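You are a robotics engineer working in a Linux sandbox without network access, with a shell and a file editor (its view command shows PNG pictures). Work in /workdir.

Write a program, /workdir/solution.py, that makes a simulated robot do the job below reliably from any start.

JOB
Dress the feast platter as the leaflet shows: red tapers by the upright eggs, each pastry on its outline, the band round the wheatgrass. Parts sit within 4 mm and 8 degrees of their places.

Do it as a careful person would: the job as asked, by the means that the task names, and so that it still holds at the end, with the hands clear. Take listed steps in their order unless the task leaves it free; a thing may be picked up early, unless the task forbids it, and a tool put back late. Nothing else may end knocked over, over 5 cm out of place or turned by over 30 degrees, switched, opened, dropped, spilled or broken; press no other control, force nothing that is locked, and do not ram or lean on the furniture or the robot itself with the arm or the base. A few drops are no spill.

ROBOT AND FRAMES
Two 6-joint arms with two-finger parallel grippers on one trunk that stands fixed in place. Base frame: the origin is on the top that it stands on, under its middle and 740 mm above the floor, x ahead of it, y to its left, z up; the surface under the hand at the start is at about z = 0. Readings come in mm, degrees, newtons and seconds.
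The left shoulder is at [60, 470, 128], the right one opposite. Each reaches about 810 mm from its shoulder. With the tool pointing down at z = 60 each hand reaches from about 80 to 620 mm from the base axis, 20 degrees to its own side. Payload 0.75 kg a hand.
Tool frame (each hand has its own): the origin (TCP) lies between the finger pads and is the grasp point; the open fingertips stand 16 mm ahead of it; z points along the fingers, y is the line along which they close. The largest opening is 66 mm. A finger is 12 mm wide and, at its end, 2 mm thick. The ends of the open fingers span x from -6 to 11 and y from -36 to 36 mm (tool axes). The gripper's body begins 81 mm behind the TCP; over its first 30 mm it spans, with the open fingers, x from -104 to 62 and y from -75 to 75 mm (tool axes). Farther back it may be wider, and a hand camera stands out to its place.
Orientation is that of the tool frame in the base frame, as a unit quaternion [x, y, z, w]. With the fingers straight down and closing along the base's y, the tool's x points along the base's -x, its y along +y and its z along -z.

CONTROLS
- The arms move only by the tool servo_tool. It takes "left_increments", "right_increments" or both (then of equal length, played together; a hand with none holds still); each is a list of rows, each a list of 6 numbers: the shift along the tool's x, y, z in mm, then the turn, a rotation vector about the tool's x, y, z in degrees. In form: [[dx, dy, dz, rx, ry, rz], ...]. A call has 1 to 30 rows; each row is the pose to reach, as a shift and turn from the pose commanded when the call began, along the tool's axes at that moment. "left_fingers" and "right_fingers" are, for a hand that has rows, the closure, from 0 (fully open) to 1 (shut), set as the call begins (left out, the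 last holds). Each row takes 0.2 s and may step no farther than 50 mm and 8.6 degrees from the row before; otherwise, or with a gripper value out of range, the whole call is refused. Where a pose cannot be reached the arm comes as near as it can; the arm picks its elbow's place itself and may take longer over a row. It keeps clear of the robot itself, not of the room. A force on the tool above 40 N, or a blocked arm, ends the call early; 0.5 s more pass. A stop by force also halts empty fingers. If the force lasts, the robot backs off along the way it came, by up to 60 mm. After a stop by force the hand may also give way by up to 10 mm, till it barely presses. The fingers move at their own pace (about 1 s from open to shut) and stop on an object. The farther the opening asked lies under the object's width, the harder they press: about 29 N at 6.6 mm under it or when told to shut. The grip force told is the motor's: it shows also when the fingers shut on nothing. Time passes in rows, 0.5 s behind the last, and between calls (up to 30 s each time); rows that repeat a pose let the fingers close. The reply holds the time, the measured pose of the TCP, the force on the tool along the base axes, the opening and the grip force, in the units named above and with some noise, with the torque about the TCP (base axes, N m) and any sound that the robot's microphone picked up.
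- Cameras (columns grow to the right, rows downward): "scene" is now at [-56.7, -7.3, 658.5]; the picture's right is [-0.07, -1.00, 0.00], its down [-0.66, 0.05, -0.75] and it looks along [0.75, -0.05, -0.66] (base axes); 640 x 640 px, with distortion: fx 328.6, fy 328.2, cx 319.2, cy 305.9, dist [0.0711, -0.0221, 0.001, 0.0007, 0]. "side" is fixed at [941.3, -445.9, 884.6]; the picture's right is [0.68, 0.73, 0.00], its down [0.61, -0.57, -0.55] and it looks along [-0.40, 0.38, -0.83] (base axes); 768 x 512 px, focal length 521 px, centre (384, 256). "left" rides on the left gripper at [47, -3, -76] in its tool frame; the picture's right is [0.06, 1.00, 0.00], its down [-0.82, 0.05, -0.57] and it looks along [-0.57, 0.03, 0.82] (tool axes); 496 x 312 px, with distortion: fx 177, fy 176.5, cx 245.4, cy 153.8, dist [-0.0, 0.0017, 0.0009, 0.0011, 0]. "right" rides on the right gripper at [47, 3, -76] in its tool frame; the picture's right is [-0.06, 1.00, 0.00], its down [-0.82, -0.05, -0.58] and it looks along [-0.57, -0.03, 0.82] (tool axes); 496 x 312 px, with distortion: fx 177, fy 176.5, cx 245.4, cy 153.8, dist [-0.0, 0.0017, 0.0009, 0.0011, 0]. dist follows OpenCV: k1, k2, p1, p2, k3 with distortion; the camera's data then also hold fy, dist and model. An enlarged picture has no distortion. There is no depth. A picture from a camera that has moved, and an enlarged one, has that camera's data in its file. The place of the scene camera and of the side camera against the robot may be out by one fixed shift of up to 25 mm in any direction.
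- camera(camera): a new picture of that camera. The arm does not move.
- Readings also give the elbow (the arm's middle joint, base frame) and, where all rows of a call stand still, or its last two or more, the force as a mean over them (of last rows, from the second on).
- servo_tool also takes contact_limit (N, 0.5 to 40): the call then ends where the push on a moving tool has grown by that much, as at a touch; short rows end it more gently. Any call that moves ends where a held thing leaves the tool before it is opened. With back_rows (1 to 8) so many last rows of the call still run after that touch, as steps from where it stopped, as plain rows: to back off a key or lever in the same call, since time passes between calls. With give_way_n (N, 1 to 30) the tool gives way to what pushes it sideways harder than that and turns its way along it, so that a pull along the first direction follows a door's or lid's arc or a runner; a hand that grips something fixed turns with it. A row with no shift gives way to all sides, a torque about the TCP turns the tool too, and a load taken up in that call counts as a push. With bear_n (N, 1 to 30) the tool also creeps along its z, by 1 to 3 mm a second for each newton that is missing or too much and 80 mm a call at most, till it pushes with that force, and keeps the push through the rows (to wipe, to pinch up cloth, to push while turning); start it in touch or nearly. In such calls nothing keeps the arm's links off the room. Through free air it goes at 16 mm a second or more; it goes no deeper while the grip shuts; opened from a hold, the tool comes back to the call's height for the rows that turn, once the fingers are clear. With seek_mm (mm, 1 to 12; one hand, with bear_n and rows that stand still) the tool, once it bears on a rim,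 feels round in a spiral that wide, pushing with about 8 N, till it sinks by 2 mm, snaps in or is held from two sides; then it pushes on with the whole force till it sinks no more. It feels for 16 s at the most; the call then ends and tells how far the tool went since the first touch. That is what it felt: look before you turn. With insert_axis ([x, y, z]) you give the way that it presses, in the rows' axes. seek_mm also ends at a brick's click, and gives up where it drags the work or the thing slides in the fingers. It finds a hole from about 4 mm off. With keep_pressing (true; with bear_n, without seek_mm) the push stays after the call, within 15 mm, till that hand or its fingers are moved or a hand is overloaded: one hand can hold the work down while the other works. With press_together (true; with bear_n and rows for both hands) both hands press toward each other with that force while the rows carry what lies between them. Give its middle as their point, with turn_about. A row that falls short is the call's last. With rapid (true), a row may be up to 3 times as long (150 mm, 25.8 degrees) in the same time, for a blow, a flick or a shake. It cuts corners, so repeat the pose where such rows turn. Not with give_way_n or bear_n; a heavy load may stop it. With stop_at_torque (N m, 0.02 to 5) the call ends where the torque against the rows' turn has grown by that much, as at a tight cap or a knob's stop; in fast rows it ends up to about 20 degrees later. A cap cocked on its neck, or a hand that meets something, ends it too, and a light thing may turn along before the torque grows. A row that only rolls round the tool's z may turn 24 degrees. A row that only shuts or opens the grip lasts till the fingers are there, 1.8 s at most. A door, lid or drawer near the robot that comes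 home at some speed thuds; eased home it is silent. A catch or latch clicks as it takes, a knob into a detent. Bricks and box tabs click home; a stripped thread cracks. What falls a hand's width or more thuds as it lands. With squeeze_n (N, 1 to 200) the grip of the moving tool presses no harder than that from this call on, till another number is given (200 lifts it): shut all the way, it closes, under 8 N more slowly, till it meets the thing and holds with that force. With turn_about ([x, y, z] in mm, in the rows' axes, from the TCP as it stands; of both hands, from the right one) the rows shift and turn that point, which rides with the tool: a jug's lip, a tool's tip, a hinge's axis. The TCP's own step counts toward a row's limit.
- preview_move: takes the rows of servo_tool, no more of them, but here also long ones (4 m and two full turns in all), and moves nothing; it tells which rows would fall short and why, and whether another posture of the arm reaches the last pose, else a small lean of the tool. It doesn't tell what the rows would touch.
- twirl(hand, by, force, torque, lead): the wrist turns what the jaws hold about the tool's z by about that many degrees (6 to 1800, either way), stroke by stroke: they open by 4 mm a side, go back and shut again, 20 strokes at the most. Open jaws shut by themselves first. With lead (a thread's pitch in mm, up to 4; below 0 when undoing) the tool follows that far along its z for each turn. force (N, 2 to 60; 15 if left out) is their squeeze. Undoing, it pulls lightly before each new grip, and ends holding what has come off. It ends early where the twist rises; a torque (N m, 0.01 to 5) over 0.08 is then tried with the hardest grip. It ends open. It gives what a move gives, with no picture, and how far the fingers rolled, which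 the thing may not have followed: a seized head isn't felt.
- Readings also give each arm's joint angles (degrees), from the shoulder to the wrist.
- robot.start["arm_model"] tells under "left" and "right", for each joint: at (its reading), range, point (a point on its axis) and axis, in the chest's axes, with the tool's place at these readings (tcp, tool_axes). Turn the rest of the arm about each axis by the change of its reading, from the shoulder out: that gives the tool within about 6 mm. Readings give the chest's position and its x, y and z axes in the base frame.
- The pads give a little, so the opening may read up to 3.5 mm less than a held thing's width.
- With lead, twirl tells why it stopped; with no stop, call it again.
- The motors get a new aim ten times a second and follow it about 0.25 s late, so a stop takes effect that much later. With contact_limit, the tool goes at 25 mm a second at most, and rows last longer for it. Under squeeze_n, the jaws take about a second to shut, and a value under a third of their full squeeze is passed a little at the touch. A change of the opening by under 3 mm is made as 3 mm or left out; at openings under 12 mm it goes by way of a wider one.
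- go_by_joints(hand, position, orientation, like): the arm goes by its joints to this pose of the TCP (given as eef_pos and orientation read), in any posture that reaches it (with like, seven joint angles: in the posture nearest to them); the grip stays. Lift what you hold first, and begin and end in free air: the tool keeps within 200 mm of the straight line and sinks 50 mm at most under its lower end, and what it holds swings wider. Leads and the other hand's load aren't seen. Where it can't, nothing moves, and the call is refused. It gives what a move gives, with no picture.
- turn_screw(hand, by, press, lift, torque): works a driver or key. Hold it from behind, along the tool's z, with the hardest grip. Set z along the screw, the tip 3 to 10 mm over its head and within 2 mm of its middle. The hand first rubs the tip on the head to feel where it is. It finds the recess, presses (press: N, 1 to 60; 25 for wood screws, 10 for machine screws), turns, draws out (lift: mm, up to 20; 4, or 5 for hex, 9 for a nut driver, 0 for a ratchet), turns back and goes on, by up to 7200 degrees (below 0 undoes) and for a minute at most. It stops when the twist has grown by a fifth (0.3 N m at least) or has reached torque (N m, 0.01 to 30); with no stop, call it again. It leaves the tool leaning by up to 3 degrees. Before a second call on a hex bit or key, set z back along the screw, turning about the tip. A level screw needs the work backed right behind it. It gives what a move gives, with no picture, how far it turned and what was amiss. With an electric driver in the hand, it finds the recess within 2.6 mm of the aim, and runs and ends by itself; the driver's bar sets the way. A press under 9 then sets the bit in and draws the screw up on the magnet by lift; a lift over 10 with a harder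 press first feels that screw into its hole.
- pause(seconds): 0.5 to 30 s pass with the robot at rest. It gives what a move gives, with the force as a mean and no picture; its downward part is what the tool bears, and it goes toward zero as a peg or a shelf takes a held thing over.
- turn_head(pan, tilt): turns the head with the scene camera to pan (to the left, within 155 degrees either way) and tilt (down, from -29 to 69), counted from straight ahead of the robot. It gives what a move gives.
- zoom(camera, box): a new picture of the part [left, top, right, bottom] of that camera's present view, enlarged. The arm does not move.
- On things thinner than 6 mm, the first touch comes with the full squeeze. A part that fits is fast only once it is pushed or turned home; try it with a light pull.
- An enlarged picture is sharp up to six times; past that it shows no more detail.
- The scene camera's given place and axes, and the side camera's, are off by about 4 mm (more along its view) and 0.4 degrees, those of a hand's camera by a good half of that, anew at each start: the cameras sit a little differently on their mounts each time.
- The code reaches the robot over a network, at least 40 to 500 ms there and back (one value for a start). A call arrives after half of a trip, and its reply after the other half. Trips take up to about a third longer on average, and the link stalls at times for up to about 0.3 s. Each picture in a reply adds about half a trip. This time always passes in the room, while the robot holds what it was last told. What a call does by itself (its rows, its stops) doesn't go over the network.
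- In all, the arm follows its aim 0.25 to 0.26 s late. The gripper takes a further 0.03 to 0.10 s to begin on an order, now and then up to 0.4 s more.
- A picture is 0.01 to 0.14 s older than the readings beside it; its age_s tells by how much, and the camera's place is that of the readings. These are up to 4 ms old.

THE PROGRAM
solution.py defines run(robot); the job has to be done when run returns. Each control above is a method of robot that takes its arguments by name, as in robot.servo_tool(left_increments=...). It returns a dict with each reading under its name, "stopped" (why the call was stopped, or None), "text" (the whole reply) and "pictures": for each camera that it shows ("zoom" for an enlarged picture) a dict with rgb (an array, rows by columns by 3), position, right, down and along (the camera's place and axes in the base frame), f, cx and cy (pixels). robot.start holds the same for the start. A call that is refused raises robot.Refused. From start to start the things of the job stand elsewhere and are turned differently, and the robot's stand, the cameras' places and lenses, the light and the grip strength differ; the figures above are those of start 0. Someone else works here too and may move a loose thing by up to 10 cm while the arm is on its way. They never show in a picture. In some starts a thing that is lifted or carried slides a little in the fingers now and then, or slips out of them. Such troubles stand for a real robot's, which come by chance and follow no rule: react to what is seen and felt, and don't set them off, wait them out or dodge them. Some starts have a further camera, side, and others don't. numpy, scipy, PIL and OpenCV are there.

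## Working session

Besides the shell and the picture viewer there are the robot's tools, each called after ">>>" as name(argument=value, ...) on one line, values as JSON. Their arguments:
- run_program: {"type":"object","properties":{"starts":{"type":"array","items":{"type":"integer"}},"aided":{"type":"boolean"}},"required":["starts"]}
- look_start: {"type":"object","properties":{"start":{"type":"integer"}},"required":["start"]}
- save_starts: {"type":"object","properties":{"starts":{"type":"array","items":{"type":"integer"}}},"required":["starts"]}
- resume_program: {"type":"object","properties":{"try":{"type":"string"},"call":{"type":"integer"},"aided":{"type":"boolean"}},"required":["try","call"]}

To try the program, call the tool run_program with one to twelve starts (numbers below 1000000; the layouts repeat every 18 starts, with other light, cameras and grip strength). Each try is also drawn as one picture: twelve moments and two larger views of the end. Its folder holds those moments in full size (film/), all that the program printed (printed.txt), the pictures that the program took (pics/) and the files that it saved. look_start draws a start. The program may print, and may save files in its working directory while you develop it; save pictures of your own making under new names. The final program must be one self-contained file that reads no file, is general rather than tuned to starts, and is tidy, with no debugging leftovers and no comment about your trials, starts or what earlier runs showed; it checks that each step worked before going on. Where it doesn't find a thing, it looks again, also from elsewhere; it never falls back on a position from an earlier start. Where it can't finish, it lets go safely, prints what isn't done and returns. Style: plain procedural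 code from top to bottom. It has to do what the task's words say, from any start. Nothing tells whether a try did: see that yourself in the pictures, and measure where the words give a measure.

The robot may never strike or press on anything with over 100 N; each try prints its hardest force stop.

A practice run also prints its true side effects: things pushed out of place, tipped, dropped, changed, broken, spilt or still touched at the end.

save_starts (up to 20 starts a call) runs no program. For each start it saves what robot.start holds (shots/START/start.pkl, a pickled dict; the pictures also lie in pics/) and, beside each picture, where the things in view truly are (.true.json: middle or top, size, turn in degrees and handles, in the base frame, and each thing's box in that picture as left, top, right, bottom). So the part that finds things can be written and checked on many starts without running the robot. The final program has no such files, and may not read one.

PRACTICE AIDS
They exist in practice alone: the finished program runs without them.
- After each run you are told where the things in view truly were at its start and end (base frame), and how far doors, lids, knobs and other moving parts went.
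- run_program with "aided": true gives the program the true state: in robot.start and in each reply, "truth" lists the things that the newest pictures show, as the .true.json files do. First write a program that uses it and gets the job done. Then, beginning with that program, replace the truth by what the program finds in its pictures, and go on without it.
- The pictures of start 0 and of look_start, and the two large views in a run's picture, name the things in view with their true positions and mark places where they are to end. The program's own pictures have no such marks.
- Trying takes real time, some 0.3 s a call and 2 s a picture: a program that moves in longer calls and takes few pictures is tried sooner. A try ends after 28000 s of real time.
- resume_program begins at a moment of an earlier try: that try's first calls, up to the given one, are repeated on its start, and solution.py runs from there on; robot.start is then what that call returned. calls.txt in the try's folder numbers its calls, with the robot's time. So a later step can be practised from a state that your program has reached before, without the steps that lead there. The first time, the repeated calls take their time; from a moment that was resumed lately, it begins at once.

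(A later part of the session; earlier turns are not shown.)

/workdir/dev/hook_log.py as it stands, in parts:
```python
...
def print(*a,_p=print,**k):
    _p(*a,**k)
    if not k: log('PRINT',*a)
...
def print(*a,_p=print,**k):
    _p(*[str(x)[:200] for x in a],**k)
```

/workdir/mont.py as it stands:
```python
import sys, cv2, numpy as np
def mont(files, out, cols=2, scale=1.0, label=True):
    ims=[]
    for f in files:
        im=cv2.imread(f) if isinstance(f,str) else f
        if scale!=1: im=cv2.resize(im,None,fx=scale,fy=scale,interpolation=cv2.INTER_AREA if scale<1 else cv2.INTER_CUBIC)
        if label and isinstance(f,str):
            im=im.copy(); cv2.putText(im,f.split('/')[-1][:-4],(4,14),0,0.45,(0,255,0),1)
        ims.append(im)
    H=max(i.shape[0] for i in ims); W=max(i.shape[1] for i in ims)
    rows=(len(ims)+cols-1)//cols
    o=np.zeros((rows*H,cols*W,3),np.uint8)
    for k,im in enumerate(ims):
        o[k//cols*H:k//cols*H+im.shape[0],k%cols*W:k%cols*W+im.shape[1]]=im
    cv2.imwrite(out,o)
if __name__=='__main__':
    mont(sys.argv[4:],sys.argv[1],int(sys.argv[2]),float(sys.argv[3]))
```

View /tmp/e3.png

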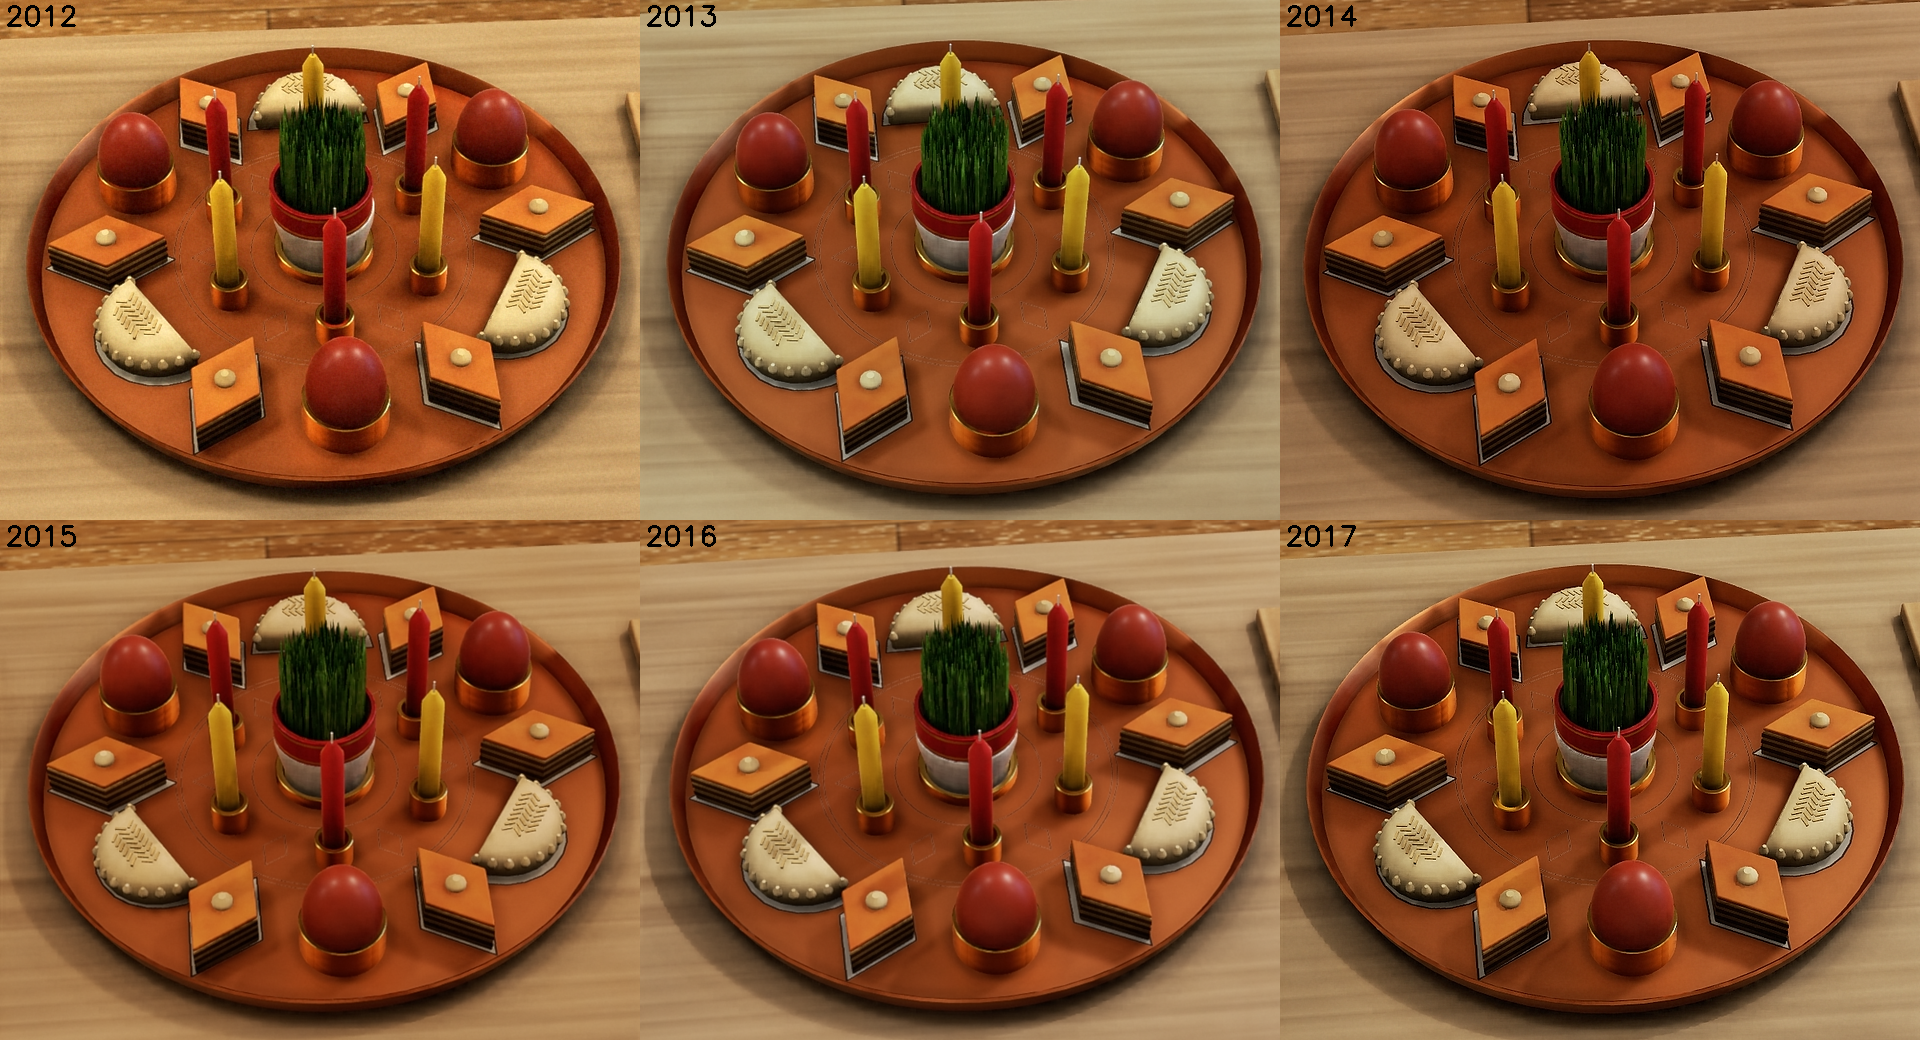

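View /tmp/e4.png

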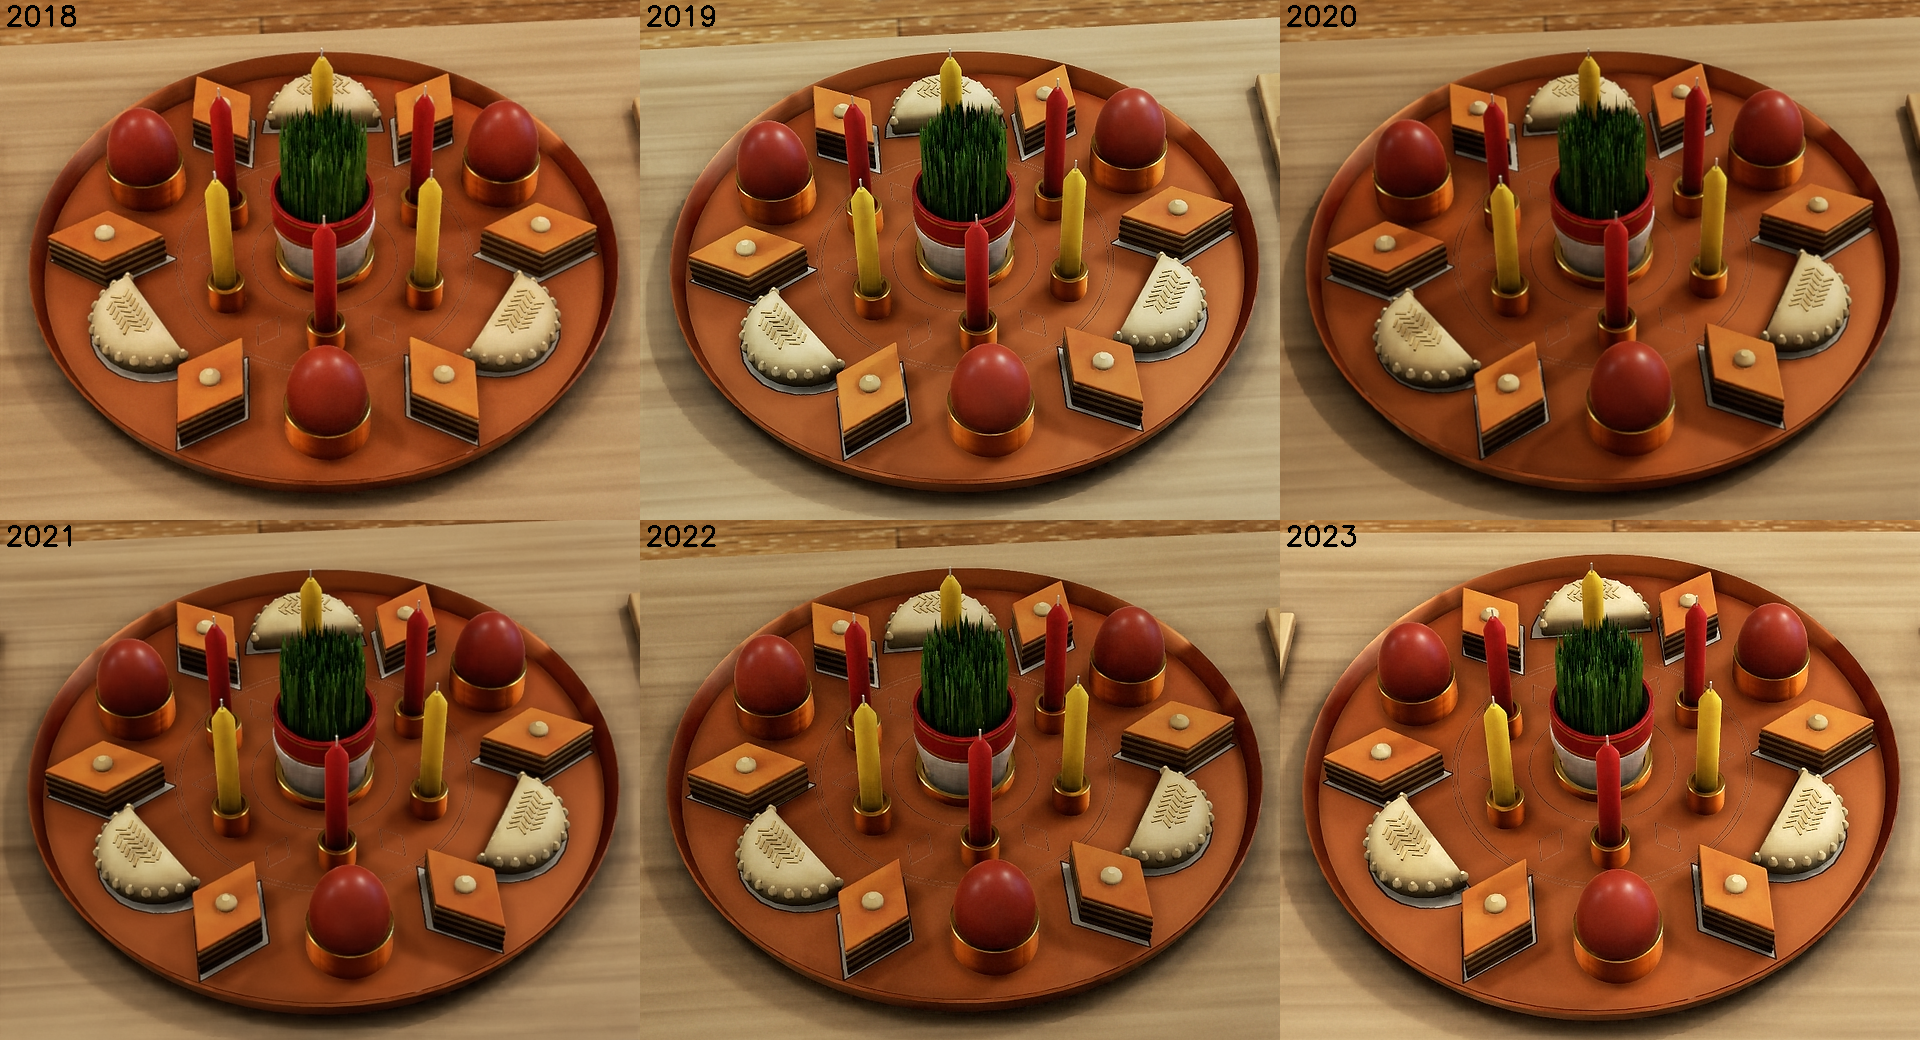

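View /workdir/runs/038_start2019/film.png

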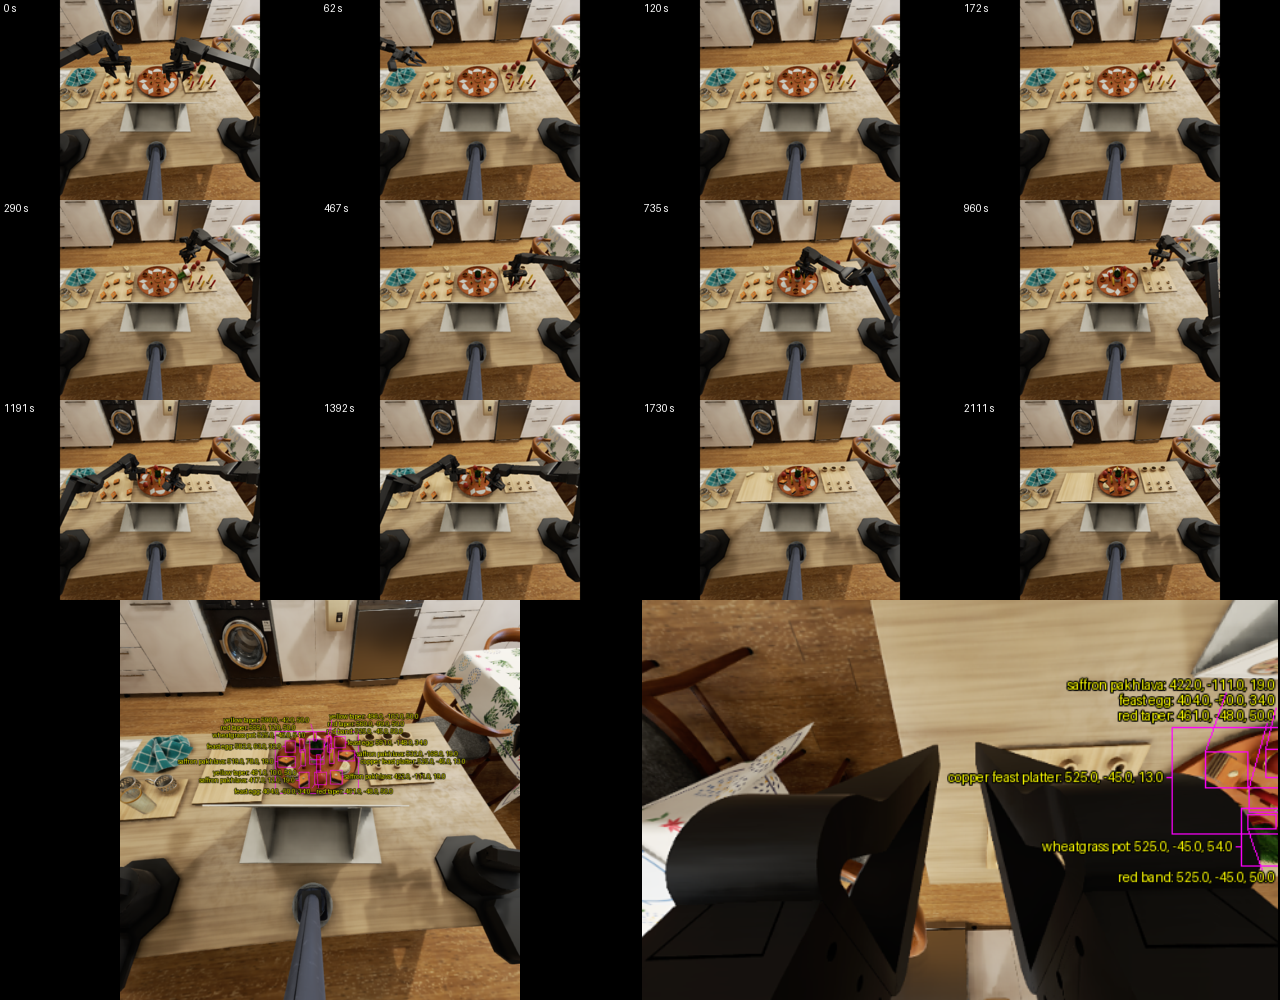

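```bash
cd /workdir && cat runs/038_start2019/printed.txt | cut -c1-300; cat dev/lib.py; grep -n "^def " solution.py | cut -c1-130 | head -220
```

```text
Trouble: the pot slipped out
Trouble: the pot is not as it seemed
Trouble: no way was found to move the pot
Trouble: no way was found to move the pot
Trouble: no way was found to move the pot
Trouble: the pot is not as it seemed
Trouble: the shekerbura slipped out
The platter is dressed.
import sys,pickle,time,glob,json,os; sys.path[:0]=['/workdir/dev','/workdir']
import numpy as np
SRC=''.join(open(f).read() for f in sorted(glob.glob('/workdir/src/p*.py')))
exec(compile(SRC,'SRC','exec'))
open('/tmp/SRC.py','w').write(SRC)
from base import unpack
from mont import mont
np.set_printoptions(precision=1,suppress=True,linewidth=190)
class R: pass
DATA={0:'006_start0',1:'006_start1',**{s:'009_start%d'%s for s in (3,5,6,7,8,9,11,13,15,17)}}
def view_of(v):
    v=dict(v); v['image']=cv2.imdecode(v['png'],1).astype(np.float32)*v['gain']
    if 'arms' not in v: v['arms']=[FINGER_FACES@inv(v['tool']@np.diag([1,k,1,1])@shift(y=33)) for k in (1,-1)] if 'tool' in v else []
    return v
def refloor(views=()):
    for k,v in dict(slipped=False,lost=[],mirages=[],abandoned=[],doubt=0,home=WORLD['platter']).items(): WORLD.setdefault(k,v)
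    if WORLD.get('boards'): WORLD.setdefault('edge',min(b[0,3] for b in WORLD['boards'])+230)
    D=shift(z=FLOOR-WORLD['platter'][2,3])
    if D[2,3]==0: return
    WORLD['platter']=D@WORLD['platter']; WORLD['scene']=D@WORLD['scene']
    for h in HANDS: ARM[h]['base']=D@ARM[h]['base']
    for t in WORLD.get('things',[]):
        if on_platter(t['pose']): t['pose']=D@t['pose']
    for v in list(views)+[t['view'] for t in WORLD.get('things',[]) if 'view' in t]:
        v['pose']=D@v['pose']; v['arms']=[p@inv(D) for p in v['arms']]
        if 'tool' in v: v['tool']=D@v['tool']
def load(s):
    d=pickle.load(open('/workdir/runs/%s/data.pkl'%DATA[s],'rb'))
    for k,st in (('ARM',ARM),('WORLD',WORLD),('LENS',LENS)): st.clear(); st.update(d[k])
    d['scene']=[view_of(v) for v in d['scene']]; d['hand']=[(n,c,view_of(v)) for n,c,v in d['hand']]
    refloor(d['scene']+[x[2] for x in d['hand']])
    return d
def bgr(v,k=1): 
    im=np.uint8(np.clip(np.nan_to_num(v['image'] if isinstance(v,dict) else v),0,255))[...,::-1].copy()
    return im if k==1 else cv2.resize(im,None,fx=k,fy=k,interpolation=cv2.INTER_CUBIC)
def dots(im,px,k=1,col=(0,255,0),r=1):
    for p in np.asarray(px).reshape(-1,2):
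        if np.all(np.abs(p)<5000): cv2.circle(im,tuple(np.int32((p*k-.5)*16)),int(r*16),col,-1,cv2.LINE_AA,4)
    return im
def show(v,things,centre,half=45,size=300,edges=None):
    c=np.array(centre,float); sc=v['f']/norm(c-v['pose'][:3,3]); k=size/(2*half*sc); p0=project(v,c)-half*sc
    im=cv2.warpAffine(bgr(v),np.array([[k,0,(.5-p0[0])*k-.5],[0,k,(.5-p0[1])*k-.5]]),(size,size),flags=cv2.INTER_CUBIC)
    for t in things:
        for p in KINDS[t['kind']]['parts'] or [part(KINDS[t['kind']]['body'],None,40)]: dots(im,outline(v,t['pose'],p,p['count'])[1]-p0,k,(255,255,0),.9)
    if edges: dots(im,edges['pixels'][edges['strength']>.3]-p0,k,(0,255,0),.7)
    return im
def inview(v,c,m=20):
    p=project(v,np.array(c,float)); return np.all(p>m) and np.all(p<np.array(v['image'].shape[1::-1])-m) and apply(inv(v['pose']),c)[2]>30
def log(*a): pass
def furnish(d):
    global look
    keep=look; seq=iter([d['scene'][4],d['scene'][2],d['scene'][3]]*3); look=lambda *a,**k: next(seq)
    WORLD.update(fixed=[],things=[]); find_furniture(None); look=keep
    for h in HANDS: ARM[h]['held']=None
NAME={'wheatgrass pot':'pot','red band':'band','feast egg':'egg','saffron pakhlava':'pakhlava','red taper':'red taper','yellow taper':'yellow taper'}
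def replay(path):
    """restore the state of a recorded call; look() then serves its views"""
    global look
    r=pickle.load(open(path,'rb')); d=pickle.loads(r['state'])
    ARM.clear(); ARM.update(d['ARM']); WORLD.clear(); WORLD.update(d['WORLD'])
    for t in WORLD['things']:
        if 'view' in t: t['view']=view_of(t['view'])
    for h in HANDS:
        if ARM[h]['held'] is not None: ARM[h]['held']=WORLD['things'][ARM[h]['held']]
    r['args']=[WORLD['things'][a[1]] if isinstance(a,tuple) else a for a in d['args']]; r['off']=d['off']
    r['views']=[view_of(v) for v in r['views']]; refloor(r['views'])
    def look(robot,camera,points=None):
        c=[v for v in r['views'] if v['camera']==camera]
        if points is None or len(c)==1: return c[0]
        m=np.mean(points,0); return min(c,key=lambda v:norm(project(v,m)-np.array(v['image'].shape[1::-1])/2))
    return r
def truth_of(r,thing):
    c=[t for t in r['truth'] or [] if NAME.get(t['name'])==thing['kind']]; m=middle_of(thing['kind'],thing['pose'])
    return min(c,key=lambda t:norm(np.array(t['centre'])+r['off']-m)) if c else None
def table_edge(): return WORLD['edge']
def first(run,n,what='survey'):
    fs=sorted(glob.glob('/workdir/runs/%s/rec*_%s.pkl'%(run,what))); return [x for x in fs if int(x.split('rec')[1][:4])>=n][0]
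def pointing_down(position, yaw=0.0, lean=0.0, azimuth=0.0):
    return (frame(position) @ turn("z", azimuth) @ turn("y", -np.asarray(lean)) @ turn("z", np.subtract(yaw, azimuth)) @ turn("y", 180))
27:def frame(position=(0, 0, 0), rotation=np.eye(3)):
34:def turn(axis, angle):
45:def shift(x=0.0, y=0.0, z=0.0):
49:def to_row(pose):
53:def from_row(row):
57:def apply(pose, points):
61:def unit(vectors):
65:def wrap(angle, period=360):
69:def heading(vector):
73:def angle_between(a, b):
77:def circle(radius, height, count):
82:def faces(corners):
86:def jacobian(function, count, step=1e-3):
101:def links(hand, q):
110:def link_angles(hand, pose):
124:def tool_at(hand, q):
129:def joints_for(hand, pose):
133:def joint_margin(hand, q):
139:def allowed(q):
144:def tool(hand):
154:def reading_pose(reply, hand):
158:def note(reply):
166:def lag_terms(hand, q, way):
180:def learn_lag(hand, aim, way):
192:def anchor(robot, hand):
201:def commands(hand, path):
214:def send(robot, poses, **options):
238:def drive(robot, paths, free=True, **options):
248:def line(hand, start, end, pace, spin=5.0):
255:def settle(robot, hand, pose, point=(0, 0, 0), sideways=0.8, upright=1.3, tries=5):
283:def closure(gap):
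287:def fingers(robot, gaps, squeeze=None, rows=5):
297:def given_pose(picture):
302:def camera_pose(camera):
306:def project(view, points):
311:def rays(view, pixels):
316:def at_height(view, pixels, height):
322:def sample(image, pixels):
330:def look(robot, camera, points=None):
347:def as_view(camera, picture):
357:def around(centre, radius, low=0.0, high=0.0):
362:def top_view(view, centre, half, height, scale):
369:def edge_points(corners, spacing):
379:def peak_offset(score, offsets):
397:def warmth(colours):
402:def mark_edges(view, platter, reach):
421:def fit_marks(view, platter, spread, reaches):
443:def search_platter(view, centre, half, yaws):
463:def best_fit(view, guesses):
468:def balance(view, guesses):
479:def level_world(robot):
500:def saturation(colours):
504:def hue(colours):
510:def ramp(values, low, high):
514:def redness(colours):
518:def not_red(colours):
522:def yellowness(colours):
526:def greenness(colours):
530:def leafiness(colours):
535:def whiteness(colours):
539:def bakedness(colours):
543:def glaze(colours):
548:def paleness(colours):
552:def creaminess(colours):
556:def doughiness(colours):
560:def darkness(colours):
564:def lightness(colours):
568:def copper(colours):
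572:def raw_dough(colours):
576:def sameness(lines):
582:def morphed(values, operation):
586:def stripiness(image):
592:def pinched_dough(image):
598:def smooth_dough(image):
602:def lathe(profile, count=32):
606:def box(xs, ys, zs):
610:def beads(centres, radius):
614:def part(points, tint, count=None, depth=2.5, normals=None, facing=(0, 0, 1)):
619:def coat(corners, tint, low=-1.0, high=1.0, density=1.0, side=1):
629:def model(parts, cover, solid=None, skin=(), **facts):
642:def herringbone():
652:def layers():
660:def flat_face(corners, tint, up):
665:def placed_balls(kind, pose):
669:def taper_model(tint):
758:def outline(view, pose, piece, count):
776:def middle_of(kind, pose):
780:def sort_of(kind):
785:def look_alike(kind, other):
791:def blockers(view, kind, pose, others, alike=True):
806:def behind(eye, points, bodies):
817:def hidden(view, points, bodies):
823:def find_edges(view, pose, piece, reach, bodies):
842:def all_edges(view, pose, parts, reach, bodies):
848:def edge_errors(edges, pose):
854:def agreement(edges, pose):
859:def scatter(edges, pose):
869:def colouring(view, kind, pose, others):
879:def height_over_ground(kind, pose):
884:def belief(kind, guess, doubt, axes=np.eye(3), grounded=False):
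893:def adjust(kind, pose, sightings, surprise, reach, slack=(0.01,)):
913:def straightened(view, points, grain, border):
925:def candidates(view, parts, poses, span, grain, taken=()):
953:def sight(view, kind, guesses, span, expect, others, parts=None):
983:def ground(points, margin=0.0):
992:def on_platter(pose, platter=None):
996:def scenery(*but):
1006:def obstacles(*but):
1010:def seat(kind, pose):
1021:def sunk_in(kind, pose, others):
1027:def downhill(kind, pose):
1036:def resting(kind, pose):
1044:def along_ray(view, kind, pose, rise):
1050:def set_down(view, kind, pose):
1056:def flat_sight(view, kind, guesses, span, others=(), parts=None):
1060:def find_furniture(robot):
1082:def leanings(view, kind, pose):
1098:def resting_belief(kind, pose):
1109:def resting_sight(view, kind, guesses, span, others):
1114:def convincing(seen, share=1.0, visible=0.25):
1118:def spun(kind, pose, angles, axes=np.eye(3), axis="z"):
1124:def attitudes(kind, fallen):
1133:def askew(pose, tilt):
1139:def missing(kind):
1143:def overlaps(kind, pose, limit):
1150:def framed(view, kind, pose):
1154:def admit(seen):
1167:def rough_poses(view, kind, centres, fallen):
1177:def merit(seen):
1182:def search(view, kind, centres, fallen):
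1199:def forget(thing):
1204:def distrust(thing):
1211:def recheck(view):
1233:def move_platter(pose):
1240:def find_platter(robot, wide=True):
1259:def survey(robot, everywhere=False):
1287:def inspect(robot, hand, thing):
1322:def merged(kind, sightings, surprise, trusted):
1334:def sight_held(view, kind, poses, span, doubt, hold):
1338:def support(sightings):
1343:def has_slid(robot, hand, measure):
1371:def orientations(kind):
1380:def evidence(view, kind, tint, grid):
1394:def free_candidates(views, kind, place):
1416:def free_sight(views, kind, pose):
1430:def best_free_sight(views, kind, place):
1443:def viewpoints(hand, place):
1455:def views_of(robot, place):
1466:def is_perched(kind, pose):
1473:def hunt(robot, kind, place):
1490:def look_around(robot, kind, place, count):
1510:def distance_to(points, planes):
1515:def gripper_bodies(pose, gap):
1520:def arm_bodies(camera):
1531:def near(balls, points, reach):
1536:def hand_room(pose, opening, balls):
1552:def arm_room(hand, q, balls):
1561:def load_room(pose, load, balls):
1569:def room_at(hand, q, opening, balls, load=None):
1575:def within_reach(hand, pose):
1586:def lifted(hand, pose, height):
1590:def swing(hand, start, end, height, pace, bow):
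1607:def let_down(hand, path, opening, balls, load):
1619:def route(hand, goal, opening, balls, load, fragile):
1643:def travel(robot, hand, goal, opening=None, must=True):
1675:def take_stock(robot):
1690:def set_errors(hand, errors):
1695:def fit_arm(hand, sightings):
1716:def sight_platter(robot, hand, first):
1731:def calibrate(robot, hand):
1751:def grip(point, yaw=0.0, pitch=0.0, roll=0.0):
1756:def low_grips(place, yaws, tips, roll=0, cost=0.0, opening=44):
1765:def skewed_grips(skews, tips, roll):
1772:def lifting(grips):
1777:def side_grips(point, yaws):
1783:def face_grips(radius, yaws):
1790:def handling(grips, symmetry, squeeze=3, rise=35, heights=(23, 9, 1.5)):
1832:def awkwardness(hand, kind, tools, floor):
1847:def crowding(hand, kind, pose, tool_pose, balls, slack=0.0, tumbles=False):
1869:def best_grip(hand, kind, poses, balls, way):
1881:def ease(hand, kind, pose, balls):
1885:def free_spots(hand, kind, balls):
1903:def tumbling_poses(thing, spots):
1913:def whim(shape):
1918:def plan_move(hand, thing, goals):
1967:def jammed(kind, pose, balls):
1974:def plan_twist(hand, thing):
2005:def twin(kind, goal, pose):
2012:def misplacement(kind, pose, goal):
2018:def fills(thing, slot):
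2024:def in_place(thing):
2028:def open_slots(kinds):
2033:def next_step():
2040:def holding(hand):
2044:def glide(robot, goals, pace=10, free=True):
2051:def forms_of(thing):
2059:def planned(hand, thing, slots):
2080:def check_held(robot, hand, measure=True):
2089:def descend(robot, hand, pose, rise):
2097:def twist(robot, hand, thing, move):
2109:def take(robot, hand, thing, move):
2129:def lower(robot, hand, goal, height, expected):
2142:def put(robot, hand, slots):
2172:def rim_holds(hand, poses):
2189:def turned(angle, shares):
2201:def plan_stroke(angle):
2213:def stroke(robot, angle, grips):
2245:def turn_platter(robot, angle):
2258:def slot_costs(hand, slots, angle):
2270:def best_turn(hand, slots):
2279:def clear_platter(robot, thing):
2289:def bring_round(robot, hand, slots, allowance=0):
2299:def transfer(robot, hand, thing, slots):
2316:def choices_of(kinds):
2326:def advance(robot, kinds):
2357:def park(robot):
2363:def attempt(robot, action, *arguments):
2373:def drop_low(robot, hand):
2382:def withdraw(robot, hand):
2393:def let_go(robot):
```

```bash
cd /workdir && cat > /tmp/true38.py <<'E'
import numpy as np
# platter(x,y,yaw), pot, band, 3 red, 3 yellow, 3 eggs, 4 pakhlava(x,y,yaw), copied from the reply of run 038
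D={
2012:[(523,-43,92),(523,-43),(523,-42),(553,14),(459,-46),(557,-97),(587,-41),(489,11),(493,-100),(589,-146),(401,-48),(580,65),(627,22,-147),(632,-99,152),(413,13,-27),(517,79,92)],
2013:[(506,-40,94),(506,-40),(506,-39),(534,18),(442,-44),(542,-93),(570,-35),(470,14),(478,-97),(574,-141),(560,70),(384,-48),(405,-110,34),(498,83,94),(607,29,-146),(397,14,-25)],
2014:[(523,-44,93),(523,-44),(522,-43),(552,13),(459,-47),(557,-98),(587,-41),(488,10),(493,-101),(589,-147),(401,-50),(579,64),(420,-111,-147),(530,-166,94),(517,79,93),(413,12,153)],
2015:[(528,-41,91),(528,-41),(527,-41),(560,15),(464,-42),(562,-96),(593,-40),(496,14),(497,-97),(406,-43),(591,-146),(588,65),(423,-103,31),(636,-102,-29),(632,22,31),(527,82,90)],
2016:[(525,-49,93),(525,-49),(525,-49),(554,8),(461,-52),(560,-103),(589,-46),(490,5),(495,-106),(591,-151),(580,60),(403,-55),(416,5,-26),(627,17,-147),(635,-104,-28),(422,-117,-148)],
2017:[(522,-42,92),(522,-42),(523,-42),(552,15),(458,-44),(556,-96),(586,-40),(488,13),(492,-99),(587,-145),(579,66),(400,-46),(632,-100,-28),(517,81,92),(413,15,153),(418,-107,-148)],
2018:[(523,-39,87),(523,-39),(522,-38),(558,15),(459,-35),(552,-96),(587,-42),(494,19),(487,-92),(401,-32),(590,63),(578,-147),(420,28,-32),(517,-161,87),(625,-106,-33),(528,85,-93)],
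2019:[(525,-45,93),(525,-45),(525,-45),(555,12),(461,-48),(560,-99),(590,-42),(491,10),(496,-102),(591,-148),(582,63),(404,-50),(532,-168,93),(519,78,93),(417,12,153),(422,-111,-147)],
2020:[(521,-42,93),(521,-42),(520,-42),(550,15),(457,-46),(557,-96),(585,-38),(486,11),(492,-100),(399,-50),(576,67),(589,-144),(632,-97,-27),(410,12,154),(419,-111,-148),(514,79,92)],
2021:[(504,-36,92),(504,-36),(503,-37),(533,21),(440,-38),(538,-90),(568,-33),(470,18),(474,-93),(560,72),(569,-139),(382,-41),(612,-94,-28),(608,29,-147),(499,88,-88),(399,-103,32)],
2022:[(521,-42,93),(521,-42),(520,-42),(549,15),(457,-46),(556,-96),(584,-39),(485,11),(492,-99),(587,-144),(399,-49),(575,67),(411,13,154),(512,80,92),(528,-165,94),(418,-111,33)],
2023:[(473,13,95),(473,13),(473,13),(500,71),(409,8),(510,-39),(537,19),(436,66),(446,-45),(543,-87),(525,124),(352,3),(584,-38,-26),(373,-57,-146),(484,-109,95),(463,136,94)]}
spec=[(0,0,360)]*2+[(65,60,120)]*3+[(65,0,120)]*3+[(122,60,120)]*3+[(122,30,60)]*4
for s,L in D.items():
    c=np.array(L[0][:2]); y0=L[0][2]-90; es=[];ys=[]
    for p,(R,ph,per) in zip(L[1:],spec):
        v=np.array(p[:2])-c; r=np.hypot(*v); a=np.degrees(np.arctan2(v[1],v[0]))-y0
        da=(a-ph+per/2)%per-per/2; es.append(np.hypot(r-R,R*np.radians(da)))
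        if len(p)==3: ys.append((p[2]-(a+y0-da)+90)%180-90)
    print(s,'max mm %.1f'%max(es),'max deg %.0f'%max(np.abs(ys)))
E
python3 /tmp/true38.py; for d in runs/037_start20* runs/038_start20*; do echo "$d: left-the-tool stops $(grep -c 'left the tool' $d/calls.txt)  | $(grep Trouble $d/printed.txt | sed 's/Trouble: //; s/; the commanded.*//; s/a move was stopped: stopped in row [0-9]* //' | tr '\n' ';')"; done
```

```text
2012 max mm 2.6 max deg 1
2013 max mm 1.8 max deg 1
2014 max mm 1.5 max deg 1
2015 max mm 2.3 max deg 1
2016 max mm 1.7 max deg 1
2017 max mm 2.4 max deg 1
2018 max mm 2.6 max deg 1
2019 max mm 1.8 max deg 0
2020 max mm 2.7 max deg 1
2021 max mm 2.8 max deg 1
2022 max mm 2.6 max deg 1
2023 max mm 1.6 max deg 1
runs/037_start2000: left-the-tool stops 0  | 
runs/037_start2001: left-the-tool stops 0  | the pot is not as it seemed;
runs/037_start2002: left-the-tool stops 0  | the shekerbura is not in the hand;the left hand did not get to its place;(left hand): the held thing left the tool;
runs/037_start2003: left-the-tool stops 0  | the shekerbura slipped out;
runs/037_start2004: left-the-tool stops 0  | 
runs/037_start2005: left-the-tool stops 0  | (right hand): the held thing left the tool;the pakhlava slipped out;
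runs/037_start2006: left-the-tool stops 0  | the yellow taper is not as it seemed;
runs/037_start2007: left-the-tool stops 0  | the left hand did not get to its place;
runs/037_start2008: left-the-tool stops 0  | the egg is not as it seemed;the egg is not as it seemed;the fingers missed the shekerbura;
runs/037_start2009: left-the-tool stops 0  | the pakhlava is not as it seemed;
runs/037_start2010: left-the-tool stops 0  | the fingers missed the egg;the shekerbura slipped out;
runs/037_start2011: left-the-tool stops 0  | 
runs/038_start2012: left-the-tool stops 0  | (left hand): the held thing left the tool;(left hand): the held thing left the tool;the left hand did not get to its place;
runs/038_start2013: left-the-tool stops 0  | a hand did not get to the platter's rim;
runs/038_start2014: left-the-tool stops 0  | 
runs/038_start2015: left-the-tool stops 0  | the egg is not as it seemed;
runs/038_start2016: left-the-tool stops 0  | the pakhlava slipped out;the pakhlava is not as it seemed;the shekerbura slipped out;the shekerbura slipped out;
runs/038_start2017: left-the-tool stops 0  | the fingers missed the band;
runs/038_start2018: left-the-tool stops 0  | 
runs/038_start2019: left-the-tool stops 0  | the pot slipped out;the pot is not as it seemed;no way was found to move the pot;no way was found to move the pot;no way was found to move the pot;the pot is not as it seemed;the shekerbura slipped out;
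runs/038_start2020: left-the-tool stops 0  | the egg is not as it seemed;
runs/038_start2021: left-the-tool stops 0  | the fingers missed the band;(left hand): the held thing left the tool;the shekerbura is not in the hand;
runs/038_start2022: left-the-tool stops 0  | the pakhlava is not as it seemed;(left hand): the held thing left the tool;the shekerbura slipped out;
runs/038_start2023: left-the-tool stops 0  | 
```

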